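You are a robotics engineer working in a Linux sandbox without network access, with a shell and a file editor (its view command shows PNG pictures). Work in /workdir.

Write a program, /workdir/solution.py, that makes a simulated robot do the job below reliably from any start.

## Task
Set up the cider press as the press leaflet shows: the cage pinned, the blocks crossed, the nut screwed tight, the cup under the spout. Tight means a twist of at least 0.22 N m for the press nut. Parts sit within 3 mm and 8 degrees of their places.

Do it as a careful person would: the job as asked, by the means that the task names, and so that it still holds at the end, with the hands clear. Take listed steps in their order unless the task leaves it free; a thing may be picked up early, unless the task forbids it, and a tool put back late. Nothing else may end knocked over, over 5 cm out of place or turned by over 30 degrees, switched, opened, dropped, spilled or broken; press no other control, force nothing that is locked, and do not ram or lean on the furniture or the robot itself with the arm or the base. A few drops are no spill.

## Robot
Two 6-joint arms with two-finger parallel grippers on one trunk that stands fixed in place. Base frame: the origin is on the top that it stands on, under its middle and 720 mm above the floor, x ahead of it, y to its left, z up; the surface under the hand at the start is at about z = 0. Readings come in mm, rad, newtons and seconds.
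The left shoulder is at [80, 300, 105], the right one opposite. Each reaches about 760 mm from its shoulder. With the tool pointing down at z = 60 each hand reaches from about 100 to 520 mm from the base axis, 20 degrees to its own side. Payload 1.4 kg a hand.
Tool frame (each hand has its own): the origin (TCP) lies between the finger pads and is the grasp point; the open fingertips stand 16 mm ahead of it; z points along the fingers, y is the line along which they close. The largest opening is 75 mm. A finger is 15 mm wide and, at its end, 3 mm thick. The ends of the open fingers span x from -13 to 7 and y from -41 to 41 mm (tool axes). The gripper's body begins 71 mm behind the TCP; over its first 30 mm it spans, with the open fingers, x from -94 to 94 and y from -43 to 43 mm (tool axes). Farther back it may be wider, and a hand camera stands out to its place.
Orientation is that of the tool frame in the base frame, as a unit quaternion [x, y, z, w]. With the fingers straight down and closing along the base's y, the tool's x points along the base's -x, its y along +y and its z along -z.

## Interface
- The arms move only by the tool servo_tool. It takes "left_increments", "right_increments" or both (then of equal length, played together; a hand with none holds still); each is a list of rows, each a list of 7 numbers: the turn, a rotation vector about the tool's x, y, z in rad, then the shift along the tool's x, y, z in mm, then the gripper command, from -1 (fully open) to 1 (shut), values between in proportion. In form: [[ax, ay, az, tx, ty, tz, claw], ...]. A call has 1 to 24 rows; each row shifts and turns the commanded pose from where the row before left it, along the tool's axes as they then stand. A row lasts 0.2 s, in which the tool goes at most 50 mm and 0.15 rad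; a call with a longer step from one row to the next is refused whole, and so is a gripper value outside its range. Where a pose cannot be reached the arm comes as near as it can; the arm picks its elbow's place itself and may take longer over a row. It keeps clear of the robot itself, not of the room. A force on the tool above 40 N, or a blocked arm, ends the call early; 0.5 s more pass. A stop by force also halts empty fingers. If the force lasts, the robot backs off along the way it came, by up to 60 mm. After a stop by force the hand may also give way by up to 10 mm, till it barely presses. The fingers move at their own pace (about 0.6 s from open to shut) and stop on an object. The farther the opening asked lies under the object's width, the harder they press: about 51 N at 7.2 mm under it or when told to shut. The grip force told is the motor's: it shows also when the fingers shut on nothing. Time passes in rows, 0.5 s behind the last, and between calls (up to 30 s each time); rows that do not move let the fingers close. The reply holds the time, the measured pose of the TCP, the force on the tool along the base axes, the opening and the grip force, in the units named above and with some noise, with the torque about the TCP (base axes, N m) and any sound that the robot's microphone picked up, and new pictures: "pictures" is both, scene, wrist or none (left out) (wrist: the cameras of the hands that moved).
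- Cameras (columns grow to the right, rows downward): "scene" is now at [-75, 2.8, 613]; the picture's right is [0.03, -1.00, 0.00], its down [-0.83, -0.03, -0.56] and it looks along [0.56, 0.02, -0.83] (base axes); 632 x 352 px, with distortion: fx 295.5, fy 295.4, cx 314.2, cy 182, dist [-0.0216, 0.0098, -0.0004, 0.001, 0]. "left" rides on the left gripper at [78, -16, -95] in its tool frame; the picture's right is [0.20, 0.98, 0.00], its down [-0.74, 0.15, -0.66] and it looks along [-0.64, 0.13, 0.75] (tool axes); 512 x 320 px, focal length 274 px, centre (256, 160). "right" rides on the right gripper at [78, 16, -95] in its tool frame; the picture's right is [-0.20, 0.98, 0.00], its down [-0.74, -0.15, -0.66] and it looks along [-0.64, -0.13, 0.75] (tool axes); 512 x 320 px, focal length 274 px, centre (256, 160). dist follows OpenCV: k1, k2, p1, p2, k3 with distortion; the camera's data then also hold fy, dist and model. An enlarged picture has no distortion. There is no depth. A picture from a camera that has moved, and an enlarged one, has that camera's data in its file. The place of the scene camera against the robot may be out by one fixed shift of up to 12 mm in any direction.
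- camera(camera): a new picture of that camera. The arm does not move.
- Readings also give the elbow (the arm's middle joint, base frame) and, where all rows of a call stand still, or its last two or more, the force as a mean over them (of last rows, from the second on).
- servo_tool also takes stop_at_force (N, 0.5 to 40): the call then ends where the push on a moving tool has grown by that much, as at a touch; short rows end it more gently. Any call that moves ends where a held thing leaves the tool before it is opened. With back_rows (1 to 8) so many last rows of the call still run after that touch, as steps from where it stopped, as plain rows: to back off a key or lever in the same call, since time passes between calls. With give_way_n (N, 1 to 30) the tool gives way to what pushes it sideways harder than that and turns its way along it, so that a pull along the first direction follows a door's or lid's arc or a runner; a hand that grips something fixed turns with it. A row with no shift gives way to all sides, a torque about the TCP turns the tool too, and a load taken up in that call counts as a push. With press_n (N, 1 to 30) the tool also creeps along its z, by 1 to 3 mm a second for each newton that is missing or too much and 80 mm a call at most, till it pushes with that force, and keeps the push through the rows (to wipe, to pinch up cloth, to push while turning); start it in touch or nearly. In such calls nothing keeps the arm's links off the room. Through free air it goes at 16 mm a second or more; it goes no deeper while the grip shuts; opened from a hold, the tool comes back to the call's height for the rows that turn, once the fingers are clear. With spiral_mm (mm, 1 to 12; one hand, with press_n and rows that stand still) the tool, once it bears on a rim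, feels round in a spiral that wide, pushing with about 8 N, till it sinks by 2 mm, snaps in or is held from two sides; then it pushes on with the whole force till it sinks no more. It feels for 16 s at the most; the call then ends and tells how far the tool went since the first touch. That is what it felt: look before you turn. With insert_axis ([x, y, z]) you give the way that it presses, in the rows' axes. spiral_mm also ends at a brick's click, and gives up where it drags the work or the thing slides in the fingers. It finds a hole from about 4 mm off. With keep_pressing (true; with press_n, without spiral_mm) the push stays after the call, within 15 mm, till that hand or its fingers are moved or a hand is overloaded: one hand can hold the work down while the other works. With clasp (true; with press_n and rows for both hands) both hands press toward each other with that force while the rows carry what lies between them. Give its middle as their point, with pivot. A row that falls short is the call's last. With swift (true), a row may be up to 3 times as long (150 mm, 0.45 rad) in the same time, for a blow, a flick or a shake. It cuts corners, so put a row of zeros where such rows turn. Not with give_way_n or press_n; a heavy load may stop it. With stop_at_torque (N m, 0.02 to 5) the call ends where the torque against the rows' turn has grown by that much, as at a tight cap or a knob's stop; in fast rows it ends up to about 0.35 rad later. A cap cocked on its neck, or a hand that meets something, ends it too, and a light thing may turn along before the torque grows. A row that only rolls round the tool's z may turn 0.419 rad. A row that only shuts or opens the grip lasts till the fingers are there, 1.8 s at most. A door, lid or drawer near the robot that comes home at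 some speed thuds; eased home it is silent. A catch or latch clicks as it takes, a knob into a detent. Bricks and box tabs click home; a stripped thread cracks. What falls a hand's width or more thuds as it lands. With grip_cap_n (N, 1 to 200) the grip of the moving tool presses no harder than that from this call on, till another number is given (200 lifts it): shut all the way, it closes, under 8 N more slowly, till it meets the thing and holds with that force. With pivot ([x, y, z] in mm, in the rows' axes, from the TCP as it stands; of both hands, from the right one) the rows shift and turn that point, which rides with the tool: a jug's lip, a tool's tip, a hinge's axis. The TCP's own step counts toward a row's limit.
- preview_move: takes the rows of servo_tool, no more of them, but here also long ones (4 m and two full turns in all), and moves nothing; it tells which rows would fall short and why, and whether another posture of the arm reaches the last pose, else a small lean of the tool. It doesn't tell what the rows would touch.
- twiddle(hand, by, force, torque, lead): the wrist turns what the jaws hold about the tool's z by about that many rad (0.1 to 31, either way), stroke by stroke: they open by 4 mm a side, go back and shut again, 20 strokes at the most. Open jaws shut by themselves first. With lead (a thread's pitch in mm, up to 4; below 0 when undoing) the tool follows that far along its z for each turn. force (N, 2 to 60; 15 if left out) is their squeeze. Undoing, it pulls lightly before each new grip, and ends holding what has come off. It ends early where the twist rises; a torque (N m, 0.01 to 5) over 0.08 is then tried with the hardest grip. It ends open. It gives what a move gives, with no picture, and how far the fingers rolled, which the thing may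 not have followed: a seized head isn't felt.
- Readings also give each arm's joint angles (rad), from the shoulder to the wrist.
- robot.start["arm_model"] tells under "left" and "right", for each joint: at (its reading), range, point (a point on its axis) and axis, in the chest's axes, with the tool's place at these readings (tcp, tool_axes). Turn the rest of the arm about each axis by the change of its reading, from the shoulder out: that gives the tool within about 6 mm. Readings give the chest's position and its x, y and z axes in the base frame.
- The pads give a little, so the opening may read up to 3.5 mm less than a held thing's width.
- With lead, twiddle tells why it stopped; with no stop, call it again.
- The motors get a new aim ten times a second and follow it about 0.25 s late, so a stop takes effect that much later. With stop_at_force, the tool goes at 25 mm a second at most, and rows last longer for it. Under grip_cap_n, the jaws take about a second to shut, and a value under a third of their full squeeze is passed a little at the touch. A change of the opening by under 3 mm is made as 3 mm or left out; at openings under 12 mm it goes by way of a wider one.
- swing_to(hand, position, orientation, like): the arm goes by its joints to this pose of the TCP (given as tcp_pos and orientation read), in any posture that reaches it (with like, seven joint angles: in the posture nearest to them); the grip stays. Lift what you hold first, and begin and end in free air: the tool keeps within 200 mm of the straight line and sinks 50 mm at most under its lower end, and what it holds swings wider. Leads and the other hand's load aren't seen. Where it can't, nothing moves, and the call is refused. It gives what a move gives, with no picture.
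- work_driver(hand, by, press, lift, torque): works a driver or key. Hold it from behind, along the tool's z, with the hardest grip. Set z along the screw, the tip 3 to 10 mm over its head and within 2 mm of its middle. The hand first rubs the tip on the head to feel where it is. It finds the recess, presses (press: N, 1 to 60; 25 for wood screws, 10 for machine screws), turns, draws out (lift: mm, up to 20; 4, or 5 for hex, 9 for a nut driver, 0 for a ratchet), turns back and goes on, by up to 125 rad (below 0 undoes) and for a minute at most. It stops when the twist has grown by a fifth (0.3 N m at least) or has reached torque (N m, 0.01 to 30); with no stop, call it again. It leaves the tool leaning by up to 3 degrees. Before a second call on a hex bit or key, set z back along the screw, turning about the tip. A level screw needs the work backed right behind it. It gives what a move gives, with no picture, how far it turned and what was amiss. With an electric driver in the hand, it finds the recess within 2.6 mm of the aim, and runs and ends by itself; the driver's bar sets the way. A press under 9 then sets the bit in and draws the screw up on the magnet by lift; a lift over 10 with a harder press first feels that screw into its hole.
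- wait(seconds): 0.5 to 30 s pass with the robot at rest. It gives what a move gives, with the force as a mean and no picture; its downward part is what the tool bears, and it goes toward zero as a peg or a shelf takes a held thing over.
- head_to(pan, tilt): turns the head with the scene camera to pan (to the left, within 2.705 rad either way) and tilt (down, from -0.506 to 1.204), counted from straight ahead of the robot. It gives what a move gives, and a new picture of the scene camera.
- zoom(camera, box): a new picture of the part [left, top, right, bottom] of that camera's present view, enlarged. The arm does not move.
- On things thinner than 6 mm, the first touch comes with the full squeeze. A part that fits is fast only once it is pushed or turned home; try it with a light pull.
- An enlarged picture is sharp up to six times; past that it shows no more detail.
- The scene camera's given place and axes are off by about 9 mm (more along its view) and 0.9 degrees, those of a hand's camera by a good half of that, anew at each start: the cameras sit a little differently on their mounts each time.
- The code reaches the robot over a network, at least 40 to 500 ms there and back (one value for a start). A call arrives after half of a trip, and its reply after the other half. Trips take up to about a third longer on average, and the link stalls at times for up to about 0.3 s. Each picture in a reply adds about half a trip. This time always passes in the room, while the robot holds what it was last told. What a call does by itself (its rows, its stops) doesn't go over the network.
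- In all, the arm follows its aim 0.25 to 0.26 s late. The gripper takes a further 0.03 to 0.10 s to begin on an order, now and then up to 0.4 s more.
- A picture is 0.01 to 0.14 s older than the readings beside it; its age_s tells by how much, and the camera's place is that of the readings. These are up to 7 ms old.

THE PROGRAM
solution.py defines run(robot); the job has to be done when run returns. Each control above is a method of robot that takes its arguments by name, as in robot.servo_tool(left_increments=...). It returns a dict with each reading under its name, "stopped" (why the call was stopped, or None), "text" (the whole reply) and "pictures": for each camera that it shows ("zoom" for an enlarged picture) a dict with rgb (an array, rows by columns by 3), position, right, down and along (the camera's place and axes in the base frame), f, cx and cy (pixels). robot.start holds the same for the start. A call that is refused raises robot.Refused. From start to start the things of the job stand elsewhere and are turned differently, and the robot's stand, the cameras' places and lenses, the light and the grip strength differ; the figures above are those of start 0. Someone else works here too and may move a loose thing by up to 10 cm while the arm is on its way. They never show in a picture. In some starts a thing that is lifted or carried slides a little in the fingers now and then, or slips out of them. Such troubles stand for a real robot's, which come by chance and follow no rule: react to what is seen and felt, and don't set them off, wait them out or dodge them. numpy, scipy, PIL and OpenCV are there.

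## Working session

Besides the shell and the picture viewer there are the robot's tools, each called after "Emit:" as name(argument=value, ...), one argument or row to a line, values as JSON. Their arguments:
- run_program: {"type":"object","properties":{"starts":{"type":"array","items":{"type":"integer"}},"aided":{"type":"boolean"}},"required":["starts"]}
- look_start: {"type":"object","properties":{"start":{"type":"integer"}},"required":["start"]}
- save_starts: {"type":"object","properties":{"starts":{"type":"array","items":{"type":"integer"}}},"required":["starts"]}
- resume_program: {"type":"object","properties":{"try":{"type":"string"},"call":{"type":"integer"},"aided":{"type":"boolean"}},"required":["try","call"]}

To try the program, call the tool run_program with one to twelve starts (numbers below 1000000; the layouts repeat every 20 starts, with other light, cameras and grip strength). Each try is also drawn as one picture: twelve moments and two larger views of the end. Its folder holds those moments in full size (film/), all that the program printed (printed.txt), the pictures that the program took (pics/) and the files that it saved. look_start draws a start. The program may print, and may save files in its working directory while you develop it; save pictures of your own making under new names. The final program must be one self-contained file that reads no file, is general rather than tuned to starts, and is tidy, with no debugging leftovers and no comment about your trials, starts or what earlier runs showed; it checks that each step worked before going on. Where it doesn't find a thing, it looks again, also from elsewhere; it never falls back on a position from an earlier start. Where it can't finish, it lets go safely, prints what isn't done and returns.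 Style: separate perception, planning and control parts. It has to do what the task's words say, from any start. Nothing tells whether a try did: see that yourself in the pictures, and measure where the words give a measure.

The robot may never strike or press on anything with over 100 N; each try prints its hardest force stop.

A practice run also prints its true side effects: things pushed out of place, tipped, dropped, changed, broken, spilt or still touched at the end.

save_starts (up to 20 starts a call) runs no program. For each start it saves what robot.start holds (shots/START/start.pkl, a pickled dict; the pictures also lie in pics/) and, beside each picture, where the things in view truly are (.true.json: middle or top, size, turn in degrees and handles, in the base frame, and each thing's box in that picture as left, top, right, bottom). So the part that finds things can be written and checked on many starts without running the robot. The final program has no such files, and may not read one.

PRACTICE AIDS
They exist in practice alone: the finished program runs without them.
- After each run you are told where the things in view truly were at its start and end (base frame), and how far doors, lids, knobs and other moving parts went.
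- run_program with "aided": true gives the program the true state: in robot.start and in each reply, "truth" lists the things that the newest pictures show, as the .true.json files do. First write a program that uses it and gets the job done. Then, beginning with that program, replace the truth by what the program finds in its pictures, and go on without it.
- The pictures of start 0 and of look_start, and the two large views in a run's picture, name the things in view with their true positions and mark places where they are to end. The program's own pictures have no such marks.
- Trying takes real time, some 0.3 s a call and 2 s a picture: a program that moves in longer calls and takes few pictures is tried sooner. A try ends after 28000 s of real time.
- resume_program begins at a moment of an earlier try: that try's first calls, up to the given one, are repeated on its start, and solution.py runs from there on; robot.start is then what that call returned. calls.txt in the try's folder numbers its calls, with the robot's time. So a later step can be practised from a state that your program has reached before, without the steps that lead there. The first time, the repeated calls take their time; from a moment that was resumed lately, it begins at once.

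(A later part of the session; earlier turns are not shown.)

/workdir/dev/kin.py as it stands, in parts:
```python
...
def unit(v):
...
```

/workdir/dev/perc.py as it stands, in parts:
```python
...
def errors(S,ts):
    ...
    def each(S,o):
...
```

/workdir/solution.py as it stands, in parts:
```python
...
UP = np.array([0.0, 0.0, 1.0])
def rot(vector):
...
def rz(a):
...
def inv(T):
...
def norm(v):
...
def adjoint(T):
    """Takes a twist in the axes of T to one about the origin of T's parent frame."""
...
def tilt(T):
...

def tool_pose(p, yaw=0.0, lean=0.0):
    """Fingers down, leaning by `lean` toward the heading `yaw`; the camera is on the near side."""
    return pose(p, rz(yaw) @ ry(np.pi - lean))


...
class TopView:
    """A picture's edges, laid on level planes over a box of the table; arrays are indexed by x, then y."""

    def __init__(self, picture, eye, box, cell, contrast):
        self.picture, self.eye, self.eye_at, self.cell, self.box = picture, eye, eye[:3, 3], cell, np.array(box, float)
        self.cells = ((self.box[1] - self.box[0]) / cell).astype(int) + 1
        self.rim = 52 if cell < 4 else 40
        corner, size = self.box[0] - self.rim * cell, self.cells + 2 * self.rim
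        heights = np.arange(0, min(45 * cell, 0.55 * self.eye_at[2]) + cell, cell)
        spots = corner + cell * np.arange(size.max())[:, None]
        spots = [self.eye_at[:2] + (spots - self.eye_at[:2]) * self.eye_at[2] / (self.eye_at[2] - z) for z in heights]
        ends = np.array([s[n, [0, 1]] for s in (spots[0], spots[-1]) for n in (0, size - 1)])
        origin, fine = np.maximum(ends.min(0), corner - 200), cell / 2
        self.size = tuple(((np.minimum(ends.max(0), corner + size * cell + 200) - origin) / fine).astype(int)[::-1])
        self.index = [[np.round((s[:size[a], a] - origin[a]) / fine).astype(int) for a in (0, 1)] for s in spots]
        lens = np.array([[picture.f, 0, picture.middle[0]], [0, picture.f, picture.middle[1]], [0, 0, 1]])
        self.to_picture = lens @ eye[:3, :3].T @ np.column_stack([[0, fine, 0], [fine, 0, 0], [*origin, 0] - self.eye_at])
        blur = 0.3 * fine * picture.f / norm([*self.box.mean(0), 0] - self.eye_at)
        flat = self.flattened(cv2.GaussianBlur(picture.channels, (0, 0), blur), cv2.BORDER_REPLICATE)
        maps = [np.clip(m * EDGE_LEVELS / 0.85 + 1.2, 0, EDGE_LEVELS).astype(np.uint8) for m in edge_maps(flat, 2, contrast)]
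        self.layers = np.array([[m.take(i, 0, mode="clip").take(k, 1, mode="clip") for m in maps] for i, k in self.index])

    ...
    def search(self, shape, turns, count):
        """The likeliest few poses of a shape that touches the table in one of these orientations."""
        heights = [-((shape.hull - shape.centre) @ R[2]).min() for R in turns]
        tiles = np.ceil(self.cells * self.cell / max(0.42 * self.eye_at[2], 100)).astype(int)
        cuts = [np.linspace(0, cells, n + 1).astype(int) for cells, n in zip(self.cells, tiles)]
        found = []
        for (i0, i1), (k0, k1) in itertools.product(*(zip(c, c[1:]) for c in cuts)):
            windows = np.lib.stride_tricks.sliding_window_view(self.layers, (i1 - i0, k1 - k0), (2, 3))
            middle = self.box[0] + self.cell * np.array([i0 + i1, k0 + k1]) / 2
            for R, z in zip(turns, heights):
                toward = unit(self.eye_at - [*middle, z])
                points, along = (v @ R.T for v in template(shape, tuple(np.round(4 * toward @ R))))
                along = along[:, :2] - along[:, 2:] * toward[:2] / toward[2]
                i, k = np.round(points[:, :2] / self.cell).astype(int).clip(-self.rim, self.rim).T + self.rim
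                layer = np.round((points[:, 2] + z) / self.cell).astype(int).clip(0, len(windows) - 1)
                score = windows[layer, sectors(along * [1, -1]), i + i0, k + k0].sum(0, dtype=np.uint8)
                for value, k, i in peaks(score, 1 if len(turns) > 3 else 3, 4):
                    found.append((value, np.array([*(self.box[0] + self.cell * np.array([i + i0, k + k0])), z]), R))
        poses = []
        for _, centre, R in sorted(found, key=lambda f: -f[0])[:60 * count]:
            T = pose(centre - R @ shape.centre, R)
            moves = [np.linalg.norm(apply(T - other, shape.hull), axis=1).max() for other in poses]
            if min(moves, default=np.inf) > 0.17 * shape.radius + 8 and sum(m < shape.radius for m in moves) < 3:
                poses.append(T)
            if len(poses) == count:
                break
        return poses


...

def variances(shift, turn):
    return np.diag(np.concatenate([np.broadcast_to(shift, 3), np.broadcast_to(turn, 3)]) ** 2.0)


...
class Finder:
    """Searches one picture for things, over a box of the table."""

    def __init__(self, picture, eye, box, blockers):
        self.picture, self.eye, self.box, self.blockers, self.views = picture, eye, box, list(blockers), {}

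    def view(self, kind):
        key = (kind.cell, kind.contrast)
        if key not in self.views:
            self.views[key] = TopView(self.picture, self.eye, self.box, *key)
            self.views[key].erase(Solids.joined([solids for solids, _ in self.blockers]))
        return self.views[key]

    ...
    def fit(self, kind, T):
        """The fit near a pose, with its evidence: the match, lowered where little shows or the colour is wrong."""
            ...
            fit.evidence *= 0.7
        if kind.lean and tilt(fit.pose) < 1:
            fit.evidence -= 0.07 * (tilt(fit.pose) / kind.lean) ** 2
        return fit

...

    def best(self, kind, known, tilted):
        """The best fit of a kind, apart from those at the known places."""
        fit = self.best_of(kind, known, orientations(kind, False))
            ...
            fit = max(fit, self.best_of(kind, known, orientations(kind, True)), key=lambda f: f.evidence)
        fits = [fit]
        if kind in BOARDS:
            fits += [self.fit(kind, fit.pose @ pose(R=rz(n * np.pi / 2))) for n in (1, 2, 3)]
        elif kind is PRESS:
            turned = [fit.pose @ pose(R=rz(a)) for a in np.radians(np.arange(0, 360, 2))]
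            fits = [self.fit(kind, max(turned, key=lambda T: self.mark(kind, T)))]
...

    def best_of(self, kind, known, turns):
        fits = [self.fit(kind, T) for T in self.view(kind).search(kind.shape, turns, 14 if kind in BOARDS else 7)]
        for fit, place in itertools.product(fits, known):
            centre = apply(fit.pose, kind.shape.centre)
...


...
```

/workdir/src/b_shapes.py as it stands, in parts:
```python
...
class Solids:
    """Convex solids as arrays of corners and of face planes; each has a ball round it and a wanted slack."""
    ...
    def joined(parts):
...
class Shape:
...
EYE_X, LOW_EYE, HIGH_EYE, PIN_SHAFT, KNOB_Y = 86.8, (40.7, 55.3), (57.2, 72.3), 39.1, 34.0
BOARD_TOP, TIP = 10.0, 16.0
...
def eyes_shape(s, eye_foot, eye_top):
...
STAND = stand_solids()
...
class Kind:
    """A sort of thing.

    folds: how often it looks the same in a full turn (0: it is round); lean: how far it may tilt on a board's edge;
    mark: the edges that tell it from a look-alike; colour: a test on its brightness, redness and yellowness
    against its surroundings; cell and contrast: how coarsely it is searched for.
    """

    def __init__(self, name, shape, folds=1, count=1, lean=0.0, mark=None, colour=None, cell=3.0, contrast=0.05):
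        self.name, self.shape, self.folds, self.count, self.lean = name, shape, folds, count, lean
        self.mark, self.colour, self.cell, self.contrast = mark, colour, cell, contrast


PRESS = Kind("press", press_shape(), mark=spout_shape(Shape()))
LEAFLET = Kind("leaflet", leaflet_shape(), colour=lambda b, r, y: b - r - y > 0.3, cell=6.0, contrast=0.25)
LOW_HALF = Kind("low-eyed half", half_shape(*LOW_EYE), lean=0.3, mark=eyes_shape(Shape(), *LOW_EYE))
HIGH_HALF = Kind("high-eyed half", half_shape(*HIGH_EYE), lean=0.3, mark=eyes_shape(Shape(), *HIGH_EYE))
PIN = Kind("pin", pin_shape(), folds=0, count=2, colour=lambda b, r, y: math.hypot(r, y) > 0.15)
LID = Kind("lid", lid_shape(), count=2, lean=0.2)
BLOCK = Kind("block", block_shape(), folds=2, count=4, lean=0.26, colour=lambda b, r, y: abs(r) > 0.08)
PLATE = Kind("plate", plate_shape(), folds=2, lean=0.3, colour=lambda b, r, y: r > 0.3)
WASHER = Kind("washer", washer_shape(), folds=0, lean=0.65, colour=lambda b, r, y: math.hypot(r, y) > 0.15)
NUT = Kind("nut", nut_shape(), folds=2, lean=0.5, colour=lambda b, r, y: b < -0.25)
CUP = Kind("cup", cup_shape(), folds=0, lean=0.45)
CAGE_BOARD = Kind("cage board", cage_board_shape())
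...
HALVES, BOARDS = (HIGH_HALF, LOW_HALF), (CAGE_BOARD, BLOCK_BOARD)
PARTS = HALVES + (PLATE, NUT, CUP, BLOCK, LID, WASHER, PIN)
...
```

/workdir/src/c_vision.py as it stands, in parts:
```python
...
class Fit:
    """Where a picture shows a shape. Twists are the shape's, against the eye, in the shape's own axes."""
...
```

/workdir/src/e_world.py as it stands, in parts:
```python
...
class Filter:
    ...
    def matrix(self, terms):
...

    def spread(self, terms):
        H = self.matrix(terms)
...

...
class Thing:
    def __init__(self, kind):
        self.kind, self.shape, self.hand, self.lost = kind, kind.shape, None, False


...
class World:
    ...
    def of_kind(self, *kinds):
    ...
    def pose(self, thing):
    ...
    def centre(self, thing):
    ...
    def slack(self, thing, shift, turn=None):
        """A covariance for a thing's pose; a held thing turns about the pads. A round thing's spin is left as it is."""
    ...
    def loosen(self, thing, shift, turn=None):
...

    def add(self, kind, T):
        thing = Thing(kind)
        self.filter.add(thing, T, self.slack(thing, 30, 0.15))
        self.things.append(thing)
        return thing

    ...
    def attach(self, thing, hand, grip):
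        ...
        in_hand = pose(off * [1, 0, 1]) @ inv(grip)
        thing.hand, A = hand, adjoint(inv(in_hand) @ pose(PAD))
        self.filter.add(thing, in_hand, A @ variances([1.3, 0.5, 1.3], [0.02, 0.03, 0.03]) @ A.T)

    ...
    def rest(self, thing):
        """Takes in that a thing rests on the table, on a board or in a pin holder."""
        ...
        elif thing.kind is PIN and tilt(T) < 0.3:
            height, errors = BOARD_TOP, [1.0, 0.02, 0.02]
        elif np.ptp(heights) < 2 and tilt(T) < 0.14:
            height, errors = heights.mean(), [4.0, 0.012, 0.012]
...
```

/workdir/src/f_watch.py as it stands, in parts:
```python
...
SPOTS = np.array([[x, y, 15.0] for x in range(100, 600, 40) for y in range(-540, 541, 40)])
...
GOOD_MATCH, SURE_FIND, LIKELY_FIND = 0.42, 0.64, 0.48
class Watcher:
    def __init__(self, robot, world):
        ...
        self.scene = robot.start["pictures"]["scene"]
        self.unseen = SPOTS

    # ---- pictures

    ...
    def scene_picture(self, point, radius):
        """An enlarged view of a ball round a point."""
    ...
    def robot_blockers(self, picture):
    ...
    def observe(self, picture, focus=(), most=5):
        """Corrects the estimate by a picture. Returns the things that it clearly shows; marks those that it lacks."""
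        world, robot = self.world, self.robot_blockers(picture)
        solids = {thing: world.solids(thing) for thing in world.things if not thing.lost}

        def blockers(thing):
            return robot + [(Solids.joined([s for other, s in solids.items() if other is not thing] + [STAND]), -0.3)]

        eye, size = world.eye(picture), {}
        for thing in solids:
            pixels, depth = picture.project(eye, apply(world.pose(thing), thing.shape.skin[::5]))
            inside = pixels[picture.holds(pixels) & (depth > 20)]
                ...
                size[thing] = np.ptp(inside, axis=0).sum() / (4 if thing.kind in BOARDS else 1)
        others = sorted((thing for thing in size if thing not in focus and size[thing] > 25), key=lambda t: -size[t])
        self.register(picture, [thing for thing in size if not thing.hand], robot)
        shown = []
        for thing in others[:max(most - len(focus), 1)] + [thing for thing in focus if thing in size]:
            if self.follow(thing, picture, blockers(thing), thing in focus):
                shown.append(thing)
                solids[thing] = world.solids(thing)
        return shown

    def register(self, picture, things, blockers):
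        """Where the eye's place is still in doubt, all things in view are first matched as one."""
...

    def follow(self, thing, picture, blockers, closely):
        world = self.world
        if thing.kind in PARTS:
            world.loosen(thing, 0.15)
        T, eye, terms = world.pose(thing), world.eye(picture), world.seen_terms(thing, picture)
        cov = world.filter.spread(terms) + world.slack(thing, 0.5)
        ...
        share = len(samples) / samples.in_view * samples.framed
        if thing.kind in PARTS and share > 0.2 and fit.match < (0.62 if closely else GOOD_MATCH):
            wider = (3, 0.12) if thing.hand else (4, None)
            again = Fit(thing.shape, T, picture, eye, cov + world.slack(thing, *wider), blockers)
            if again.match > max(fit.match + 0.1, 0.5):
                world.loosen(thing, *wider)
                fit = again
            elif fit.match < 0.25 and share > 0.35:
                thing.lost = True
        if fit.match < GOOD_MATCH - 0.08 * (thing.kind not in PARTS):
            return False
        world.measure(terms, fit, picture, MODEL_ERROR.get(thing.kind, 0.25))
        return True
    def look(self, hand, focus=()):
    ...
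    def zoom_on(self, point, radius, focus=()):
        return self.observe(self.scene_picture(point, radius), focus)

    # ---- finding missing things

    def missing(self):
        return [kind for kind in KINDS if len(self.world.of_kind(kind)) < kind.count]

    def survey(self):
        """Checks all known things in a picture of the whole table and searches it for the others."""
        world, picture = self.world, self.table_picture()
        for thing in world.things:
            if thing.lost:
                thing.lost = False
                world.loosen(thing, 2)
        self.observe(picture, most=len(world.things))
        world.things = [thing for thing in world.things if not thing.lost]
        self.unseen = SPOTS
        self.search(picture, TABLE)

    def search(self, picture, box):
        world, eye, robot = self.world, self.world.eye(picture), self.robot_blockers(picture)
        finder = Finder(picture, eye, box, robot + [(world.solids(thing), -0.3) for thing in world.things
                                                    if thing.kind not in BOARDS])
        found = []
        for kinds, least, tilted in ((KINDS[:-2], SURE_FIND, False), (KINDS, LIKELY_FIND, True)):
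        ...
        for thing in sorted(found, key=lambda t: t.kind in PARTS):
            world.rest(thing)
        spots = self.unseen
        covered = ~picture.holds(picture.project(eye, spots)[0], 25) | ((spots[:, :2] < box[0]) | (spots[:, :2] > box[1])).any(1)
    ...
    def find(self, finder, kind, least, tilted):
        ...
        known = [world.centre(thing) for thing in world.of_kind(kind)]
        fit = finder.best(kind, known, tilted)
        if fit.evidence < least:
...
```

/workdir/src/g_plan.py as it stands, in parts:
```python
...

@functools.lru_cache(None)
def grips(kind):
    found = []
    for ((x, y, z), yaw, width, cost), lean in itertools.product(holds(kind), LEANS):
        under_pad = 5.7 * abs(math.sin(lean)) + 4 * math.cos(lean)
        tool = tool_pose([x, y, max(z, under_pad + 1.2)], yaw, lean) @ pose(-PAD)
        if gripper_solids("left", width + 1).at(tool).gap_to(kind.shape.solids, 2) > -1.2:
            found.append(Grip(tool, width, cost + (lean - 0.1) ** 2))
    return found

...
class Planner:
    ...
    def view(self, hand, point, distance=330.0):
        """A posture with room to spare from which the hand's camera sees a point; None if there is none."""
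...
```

View /workdir/tmp/m.png

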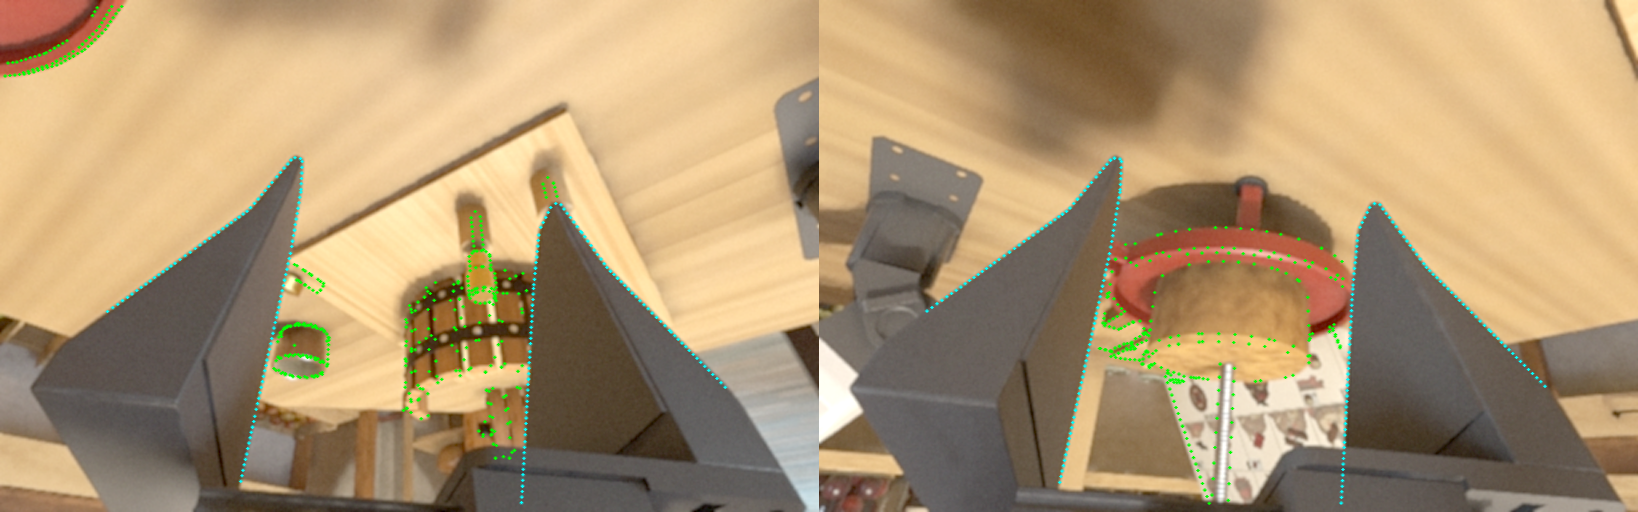

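```bash
cd /workdir
mkdir -p old/v1; cp src/*.py old/v1/
python3 - <<'E'
def sub(p,*pairs):
    s=open(p).read()
    for a,b in pairs:
        assert s.count(a)==1,(p,a,s.count(a))
        s=s.replace(a,b)
    open(p,'w').write(s)

sub('src/b_shapes.py',
('''    mark: the edges that tell it from a look-alike; colour: a test on its brightness, redness and yellowness
    against its surroundings; cell and contrast: how coarsely it is searched for.
    """

    def __init__(self, name, shape, folds=1, count=1, lean=0.0, mark=None, colour=None, cell=3.0, contrast=0.05):
        self.name, self.shape, self.folds, self.count, self.lean = name, shape, folds, count, lean
''','''    falls: its directions that may point down after a fall; mark: the edges that tell it from a look-alike;
    colour: a test on its brightness, redness and yellowness against its surroundings;
    cell and contrast: how coarsely it is searched for.
    """

    def __init__(self, name, shape, folds=1, count=1, lean=0.0, falls=(), mark=None, colour=None, cell=3.0, contrast=0.05):
        self.name, self.shape, self.folds, self.count, self.lean, self.falls = name, shape, folds, count, lean, falls
'''),
('''PRESS = Kind("press"''','''HALF_FALLS = ((0, 1, 0), (0, -1, -0.1), (0, 0, 1))
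PRESS = Kind("press"'''),
('lean=0.3, mark=eyes_shape(Shape(), *LOW_EYE))','lean=0.3, falls=HALF_FALLS, mark=eyes_shape(Shape(), *LOW_EYE))'),
('lean=0.3, mark=eyes_shape(Shape(), *HIGH_EYE))','lean=0.3, falls=HALF_FALLS, mark=eyes_shape(Shape(), *HIGH_EYE))'),
('folds=0, count=2, colour','folds=0, count=2, falls=[(1, 0, -0.1)], colour'),
('count=2, lean=0.2)','count=2, lean=0.2, falls=[(0, -0.6, 0.8)])'),
('lean=0.26, colour','lean=0.26, falls=[(1, 0, 0)], colour'),
('lean=0.65, colour','lean=0.65, falls=[(1, 0, 0)], colour'),
('folds=2, lean=0.5, colour','folds=2, lean=0.5, falls=[(0, 1, 0), (0, 0, 1)], colour'),
('folds=0, lean=0.45)','folds=0, lean=0.45, falls=[(1, 0, -0.05), (0, 0, 1)])'))

sub('src/a_geometry.py',
('''def tool_pose(''','''def facing_down(direction):
    """The least turn that makes a direction point down."""
    axis = np.cross(unit(direction), -UP)
    return rot(math.acos(-unit(direction)[2]) * (unit(axis) if norm(axis) > 1e-6 else np.array([1.0, 0, 0])))


def tool_pose('''))

sub('src/d_search.py',
('''    def __init__(self, picture, eye, box, cell, contrast):
        self.picture, self.eye, self.eye_at, self.cell, self.box = picture, eye, eye[:3, 3], cell, np.array(box, float)
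''','''    def __init__(self, picture, eye, box, cell, contrast, floor):
        self.picture, self.eye, self.cell, self.box, self.floor = picture, eye, cell, np.array(box, float), floor
        self.eye_at = eye[:3, 3] - floor * UP
'''),
('''"""A picture's edges, laid on level planes over a box of the table; arrays are indexed by x, then y."""''',
 '''"""A picture's edges, laid on level planes over a box of a floor; arrays are indexed by x, then y."""'''),
('a shape that touches the table in one','a shape that touches the floor in one'),
('T = pose(centre - R @ shape.centre, R)','T = pose(centre + self.floor * UP - R @ shape.centre, R)'),
('''def variances(''','''@functools.lru_cache(None)
def fallen_orientations(kind):
    """The ways that a thing of this kind may lie after a fall."""
    count = math.ceil(2 * np.pi * kind.shape.radius / (2.6 * kind.cell))
    leans = [np.eye(3)] + [rot(0.22 * rz(a)[0]) for a in np.arange(4) * np.pi / 2]
    return [rz(2 * np.pi * n / count) @ lean @ facing_down(down) for down in kind.falls for lean in leans for n in range(count)]


def variances('''),
('''    def __init__(self, picture, eye, box, blockers):
        self.picture, self.eye, self.box, self.blockers, self.views = picture, eye, box, list(blockers), {}
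''','''    def __init__(self, picture, eye, box, blockers, floors=(0,)):
        self.picture, self.eye, self.box, self.floors = picture, eye, box, floors
        self.blockers, self.views = list(blockers), {}
'''),
('''"""Searches one picture for things, over a box of the table."""''','''"""Searches one picture for things that lie within a box, on floors at these heights."""'''),
('''    def view(self, kind):
        key = (kind.cell, kind.contrast)
''','''    def view(self, kind, floor):
        key = (kind.cell, kind.contrast, floor)
'''),
('''        if kind.lean and tilt(fit.pose) < 1:
            fit.evidence -= 0.07 * (tilt(fit.pose) / kind.lean) ** 2
''','''        if kind.lean:
            fit.evidence -= min(0.07 * (tilt(fit.pose) / kind.lean) ** 2, 0.08)
'''),
('''    def best(self, kind, known, tilted):''','''    def best(self, kind, known, tilted, fallen):'''),
('''        fits = [fit]
        if kind in BOARDS:
''','''        fits = [fit]
        if fallen and kind.falls:
            fits.append(self.best_of(kind, known, fallen_orientations(kind)))
        elif kind in BOARDS:
'''),
('''        fits = [self.fit(kind, T) for T in self.view(kind).search(kind.shape, turns, 14 if kind in BOARDS else 7)]
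''','''        count = 14 if kind in BOARDS or len(turns) > 300 else 7
        fits = [self.fit(kind, T) for floor in self.floors for T in self.view(kind, floor).search(kind.shape, turns, count)]
'''))

sub('src/e_world.py',
('''    def spread(self, terms):''','''    def shake(self, terms, cov):
        """Adds one error that several values share; the terms tell what it does to each."""
        G = self.matrix([(key, block.T) for key, block in terms])
        self.cov += G.T @ cov @ G

    def spread(self, terms):'''),
('''        self.kind, self.shape, self.hand, self.lost = kind, kind.shape, None, False
''','''        self.kind, self.shape, self.hand = kind, kind.shape, None
        self.lost, self.fitted = False, kind is PRESS  # not where it was believed to be; a part of the press
'''),
('''    def add(self, kind, T):
''','''    def jolt(self, shift, turn):
        """The press may have slid on the table, with all that is fitted to it."""
        for press in self.of_kind(PRESS):
            terms = [(thing, adjoint(inv(self.pose(thing)) @ self.pose(press))) for thing in self.things if thing.fitted]
            self.filter.shake(terms, variances([shift, shift, 0], [0, 0, turn]))

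    def put(self, thing, T, shift, turn):
        """Takes a thing to be at a pose, within these errors."""
        self.filter.add(thing, T, self.slack(thing, shift, turn))

    def add(self, kind, T):
'''),
('''        self.filter.add(thing, T, self.slack(thing, 30, 0.15))
''','''        self.put(thing, T, 30, 0.15)
'''),
('''        thing.hand, A = hand,''','''        thing.hand, thing.fitted, A = hand, False,'''),
('''            height, errors = BOARD_TOP, [1.0, 0.02, 0.02]
''','''            height, errors = BOARD_TOP, [1.0, 0.02, 0.02]
'''))

sub('src/f_watch.py',
('''        self.unseen = SPOTS

''','''        self.unseen, self.fallen = SPOTS, set()

'''),
('''        world, robot = self.world, self.robot_blockers(picture)
        solids = {thing: world.solids(thing) for thing in world.things if not thing.lost}

        def blockers(thing):
            return robot + [(Solids.joined([s for other, s in solids.items() if other is not thing] + [STAND]), -0.3)]

        eye, size = world.eye(picture), {}
        for thing in solids:
''','''        world, robot = self.world, self.robot_blockers(picture)
        eye, size = world.eye(picture), {}
        for thing in (thing for thing in world.things if not thing.lost):
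'''),
('''        others = sorted((thing for thing in size if thing not in focus and size[thing] > 25), key=lambda t: -size[t])
        self.register(picture, [thing for thing in size if not thing.hand], robot)
        shown = []
        for thing in others[:max(most - len(focus), 1)] + [thing for thing in focus if thing in size]:
            if self.follow(thing, picture, blockers(thing), thing in focus):
                shown.append(thing)
                solids[thing] = world.solids(thing)
        return shown
''','''        others = sorted((thing for thing in size if thing not in focus and size[thing] > 45), key=lambda t: -size[t])
        chosen = others[:max(most - len(focus), 2)] + [thing for thing in focus if thing in size]
        self.register(picture, [thing for thing in size if not thing.hand], robot)
        return [thing for thing in sorted(chosen, key=lambda t: (t in focus and not t.fitted, -size[t]))
                if self.follow(thing, picture, robot + self.neighbours(thing, size), thing in focus)]

    def neighbours(self, thing, things):
        return [(Solids.joined([self.world.solids(t) for t in things if t is not thing and not t.lost] + [STAND]), -0.3)]
'''),
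('''    def follow(self, thing, picture, blockers, closely):
        world = self.world
        if thing.kind in PARTS:
''','''    def follow(self, thing, picture, blockers, closely):
        """Fits one thing; one that is watched closely is also sought a little way off. Tells whether it shows."""
        world = self.world
        if thing.kind in PARTS:
'''),
('''        if thing.kind in PARTS and share > 0.2 and fit.match < (0.62 if closely else GOOD_MATCH):
            wider = (3, 0.12) if thing.hand else (4, None)
            again = Fit(thing.shape, T, picture, eye, cov + world.slack(thing, *wider), blockers)
            if again.match > max(fit.match + 0.1, 0.5):
                world.loosen(thing, *wider)
                fit = again
            elif fit.match < 0.25 and share > 0.35:
                thing.lost = True
        if fit.match < GOOD_MATCH - 0.08 * (thing.kind not in PARTS):
            return False
''','''        for wider in ((3, 0.12), (8, 0.3)) if thing.hand else ((4, None),):
            if closely and thing.kind in PARTS and share > 0.2 and fit.match < 0.62:
                again = Fit(thing.shape, T, picture, eye, cov + world.slack(thing, *wider), blockers)
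                if again.match > max(fit.match + 0.1 + 0.05 * thing.fitted, 0.5):
                    world.loosen(thing, *wider)
                    fit = again
        thing.match, thing.share = fit.match, share
        if thing.kind in PARTS and not thing.hand and share > 0.4 and fit.match < (0.15 if thing.fitted else 0.25):
            thing.lost = True
        if fit.match < GOOD_MATCH - 0.08 * (thing.kind not in PARTS) or (not closely and len(samples) < 30 and share < 0.6):
            return False
'''),
('''        return self.observe(self.scene_picture(point, radius), focus)
''','''        return self.observe(self.scene_picture(point, radius), focus)

    def inspect(self, hand, thing, landmarks=()):
        """Looks at a thing from two sides, with a hand and with the head. Tells whether either shows it."""
        focus = [*landmarks, thing]
        return thing in self.look(hand, focus) + self.zoom_on(self.world.centre(thing), thing.shape.radius + 25, focus)

    def find_turn(self, thing, picture):
        """Finds how a thing with two folds has been turned about its axis."""
        world, eye = self.world, self.world.eye(picture)
        blockers = self.robot_blockers(picture) + self.neighbours(thing, world.things)
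        fits = [Fit(thing.shape, world.pose(thing) @ pose(R=rz(a)), picture, eye, variances([1, 1, 2], [0.02, 0.02, 0.12]),
                    blockers, shifts=False) for a in np.arange(16) * np.pi / 16]
        best = max(fits, key=lambda fit: fit.score * min(1.0, 0.4 + fit.seen))
        if best.match > GOOD_MATCH:
            world.put(thing, best.pose, 1.5, 0.05)
        return best.match > GOOD_MATCH
'''),
('''        for thing in world.things:
            if thing.lost:
                thing.lost = False
                world.loosen(thing, 2)
        self.observe(picture, most=len(world.things))
        world.things = [thing for thing in world.things if not thing.lost]
''','''        for thing in world.things:
            thing.lost, thing.share = False, 0.0
        shown = self.observe(picture, world.things)
        world.things = [thing for thing in world.things if thing in shown or thing.kind not in PARTS
                        or not (thing.lost or (thing.share > 0.4 and not thing.fitted))]
'''),
('''    def search(self, picture, box):
''','''    def search_fall(self, point):
        """Looks round a place over which something has fallen; by the press it may lie on top of other things."""
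        by_press = any(norm((self.world.pose(press)[:3, 3] - point)[:2]) < 170 for press in self.world.of_kind(PRESS))
        self.search(self.scene_picture(point * [1, 1, 0] + 50 * UP, 140), (point[:2] - 150, point[:2] + 150),
                    (0, 50, 110, 155) if by_press else (0,))

    def search(self, picture, box, floors=(0,)):
'''),
('''                                                    if thing.kind not in BOARDS])
''','''                                                    if thing.kind not in BOARDS], floors)
'''),
('''            world.rest(thing)
''','''            if len(floors) == 1 or all(norm((world.centre(thing) - world.pose(p)[:3, 3])[:2]) > 110 for p in world.of_kind(PRESS)):
                world.rest(thing)
'''),
('''finder.best(kind, known, tilted)''','''finder.best(kind, known, tilted or kind in self.fallen, kind in self.fallen)'''))
sub('src/e_world.py',
('''  # not where it was believed to be; a part of the press
''','''  # not where it was believed to be; a part of the press
        self.match, self.share = 0.0, 0.0  # how well the last picture matched it, and how much of it that could show
'''))
E
cd dev; for r in 008_start13:255 008_start7:165; do python3 perc.py ${r%:*} 0 ${r#*:} | awk 'NR%4==0' | cut -c1-170; done
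```

```text
34 r pres [6.5 3.  0.6] t0/0 | lid* [9.1 4.1 1. ] t1/1
47 r pres [6.6 2.8 0.7] t0/0 | lid* [8.2 2.9 0.7] t0/1
58 r lid [9.2 1.7 0. ] t1/0
72 r pres [6.4 3.2 0.7] t0/0 | lid* [6.9 3.3 1.1] t0/0
86 r pres [6.4 3.2 0.7] t0/0 | lid* [6.3 2.8 1.7] t0/1
94 r bloc [6.9 2.  0.3] t1/0
107 r pres [5.6 2.8 0.7] t0/0 | bloc* [ 4.2  2.5 -0.2] t1/1
115 r bloc [ 6.   2.1 -0.1] t2/0
127 r pres [5.3 2.4 0.8] t0/0 | bloc* [ 5.7  2.  -1.9] t0/1
136 r bloc [ 6.3  2.3 -0.8] t1/0
149 r pres [5.2 2.4 0.8] t0/0 | bloc* [ 5.4  3.6 -1. ] t0/2
162 r pres [5.2 2.4 0.8] t0/0 | bloc [5.6 3.4 1. ] t1/0
173 r bloc* [ 6.6  3.2 -1. ] t3/1
184 r pres [5.3 2.6 0.8] t0/0 | bloc* [5.6 3.2 0.4] t0/2
194 r plat [ 5.5  4.9 -2.3] t0/0
207 r pres [5.4 2.7 0.8] t0/0 | plat* [6.1 2.7 1.4] t1/1
217 s pres [5.5 2.6 0.8] t0/0 | plat [4.9 3.  1.8] t1/0
247 r pres [5.3 3.  0.9] t0/0 | nut* [5.  2.9 1.1] t3/4
28 l pres [-5.6 -7.3  0.9] t0/0 | low-* [-5.3 -7.1  0.8] t1/0
38 l pres [-5.9 -7.8  0.9] t0/0 | low-* [-6.4 -8.4  0.7] t1/1
52 l pres [-5.5 -8.1  0.9] t0/0 | low-* [-4.6 -8.5 -0.2] t0/0
60 l high [-1.3 -5.2 -0.8] t0/0
73 l high [-4.4 -6.7 -0.2] t0/0
87 r pres [-7.3 -7.7  0.9] t0/0 | low- [-7.  -8.5  0.1] t0/0 | high* [-8.5 -7.2  1.2] t1/1
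99 r pres [-7.8 -7.7  0.9] t0/0 | low- [-7.  -8.4 -0.3] t0/0 | high* [-8.9 -7.2  0.6] t0/1
109 s pres [-7.7 -7.7  0.9] t0/0 | low- [-6.7 -8.4 -0.4] t0/0 | high [-8.8 -7.   0.4] t0/0
120 r pres? [-10.3  -8.4   0.9] t0/0 | low-? [-9.1 -9.1 -0.4] t0/0 | high [-11.5  -7.8   0.4] t0/0 | pin* [-8.3 -9.2 -0.4] t0/1
133 r pres [-10.5  -8.4   0.9] t0/0 | low- [-10.   -9.2  -0.4] t0/0 | high [-11.6  -7.4   0.3] t0/0 | pin [-8.6 -9.2 -1.2] t0/0
143 r pin* [-3.  -6.8  0.7] t1/0
155 r pres [-10.2  -7.8   0.9] t0/0 | low- [-10.   -8.1  -0.1] t0/0 | high [-11.2  -7.1  -0.2] t0/0 | pin [-9.3 -6.   0.4] t1/0
```

```bash
cd /workdir && ls . src dev runs && wc -l src/*.py
```

```text
.:
build.py
dev
old
pics
runs
shots
solution.py
src
start0
tmp

dev:
armfit.py
armfit2.py
cal2.py
cal3.py
cal4.py
camoff.py
camoff2.py
common.py
cup.py
det0.py
dims.py
exp8.py
explore.py
fake.py
fake1.py
fing.py
ident.py
kin.py
lag.py
lag2.py
lag3.py
lagfit.py
lagfit2.py
mont.py
ops8.py
ov.py
perc.py
plan0.py
plan1.py
rec.py
replay.py
show.py
surv.py
t1.py
t2.py
t3.py
t4.py
t5.py
t6.py

runs:
002_start1
003_start7
004_start7
005_start16
005_start2
005_start7
006_start1
006_start2
006_start3
006_start5
007_start0
007_start1
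007_start10
007_start11
007_start12
007_start13
007_start14
007_start4
007_start6
007_start7
007_start8
007_start9
008_start10
008_start11
008_start13
008_start4
008_start6
008_start7

src:
a_geometry.py
b_shapes.py
c_vision.py
d_search.py
e_world.py
f_watch.py
g_plan.py
h_control.py
i_job.py
   170 src/a_geometry.py
   430 src/b_shapes.py
   254 src/c_vision.py
   190 src/d_search.py
   263 src/e_world.py
   199 src/f_watch.py
   324 src/g_plan.py
   108 src/h_control.py
   231 src/i_job.py
  2169 total
```

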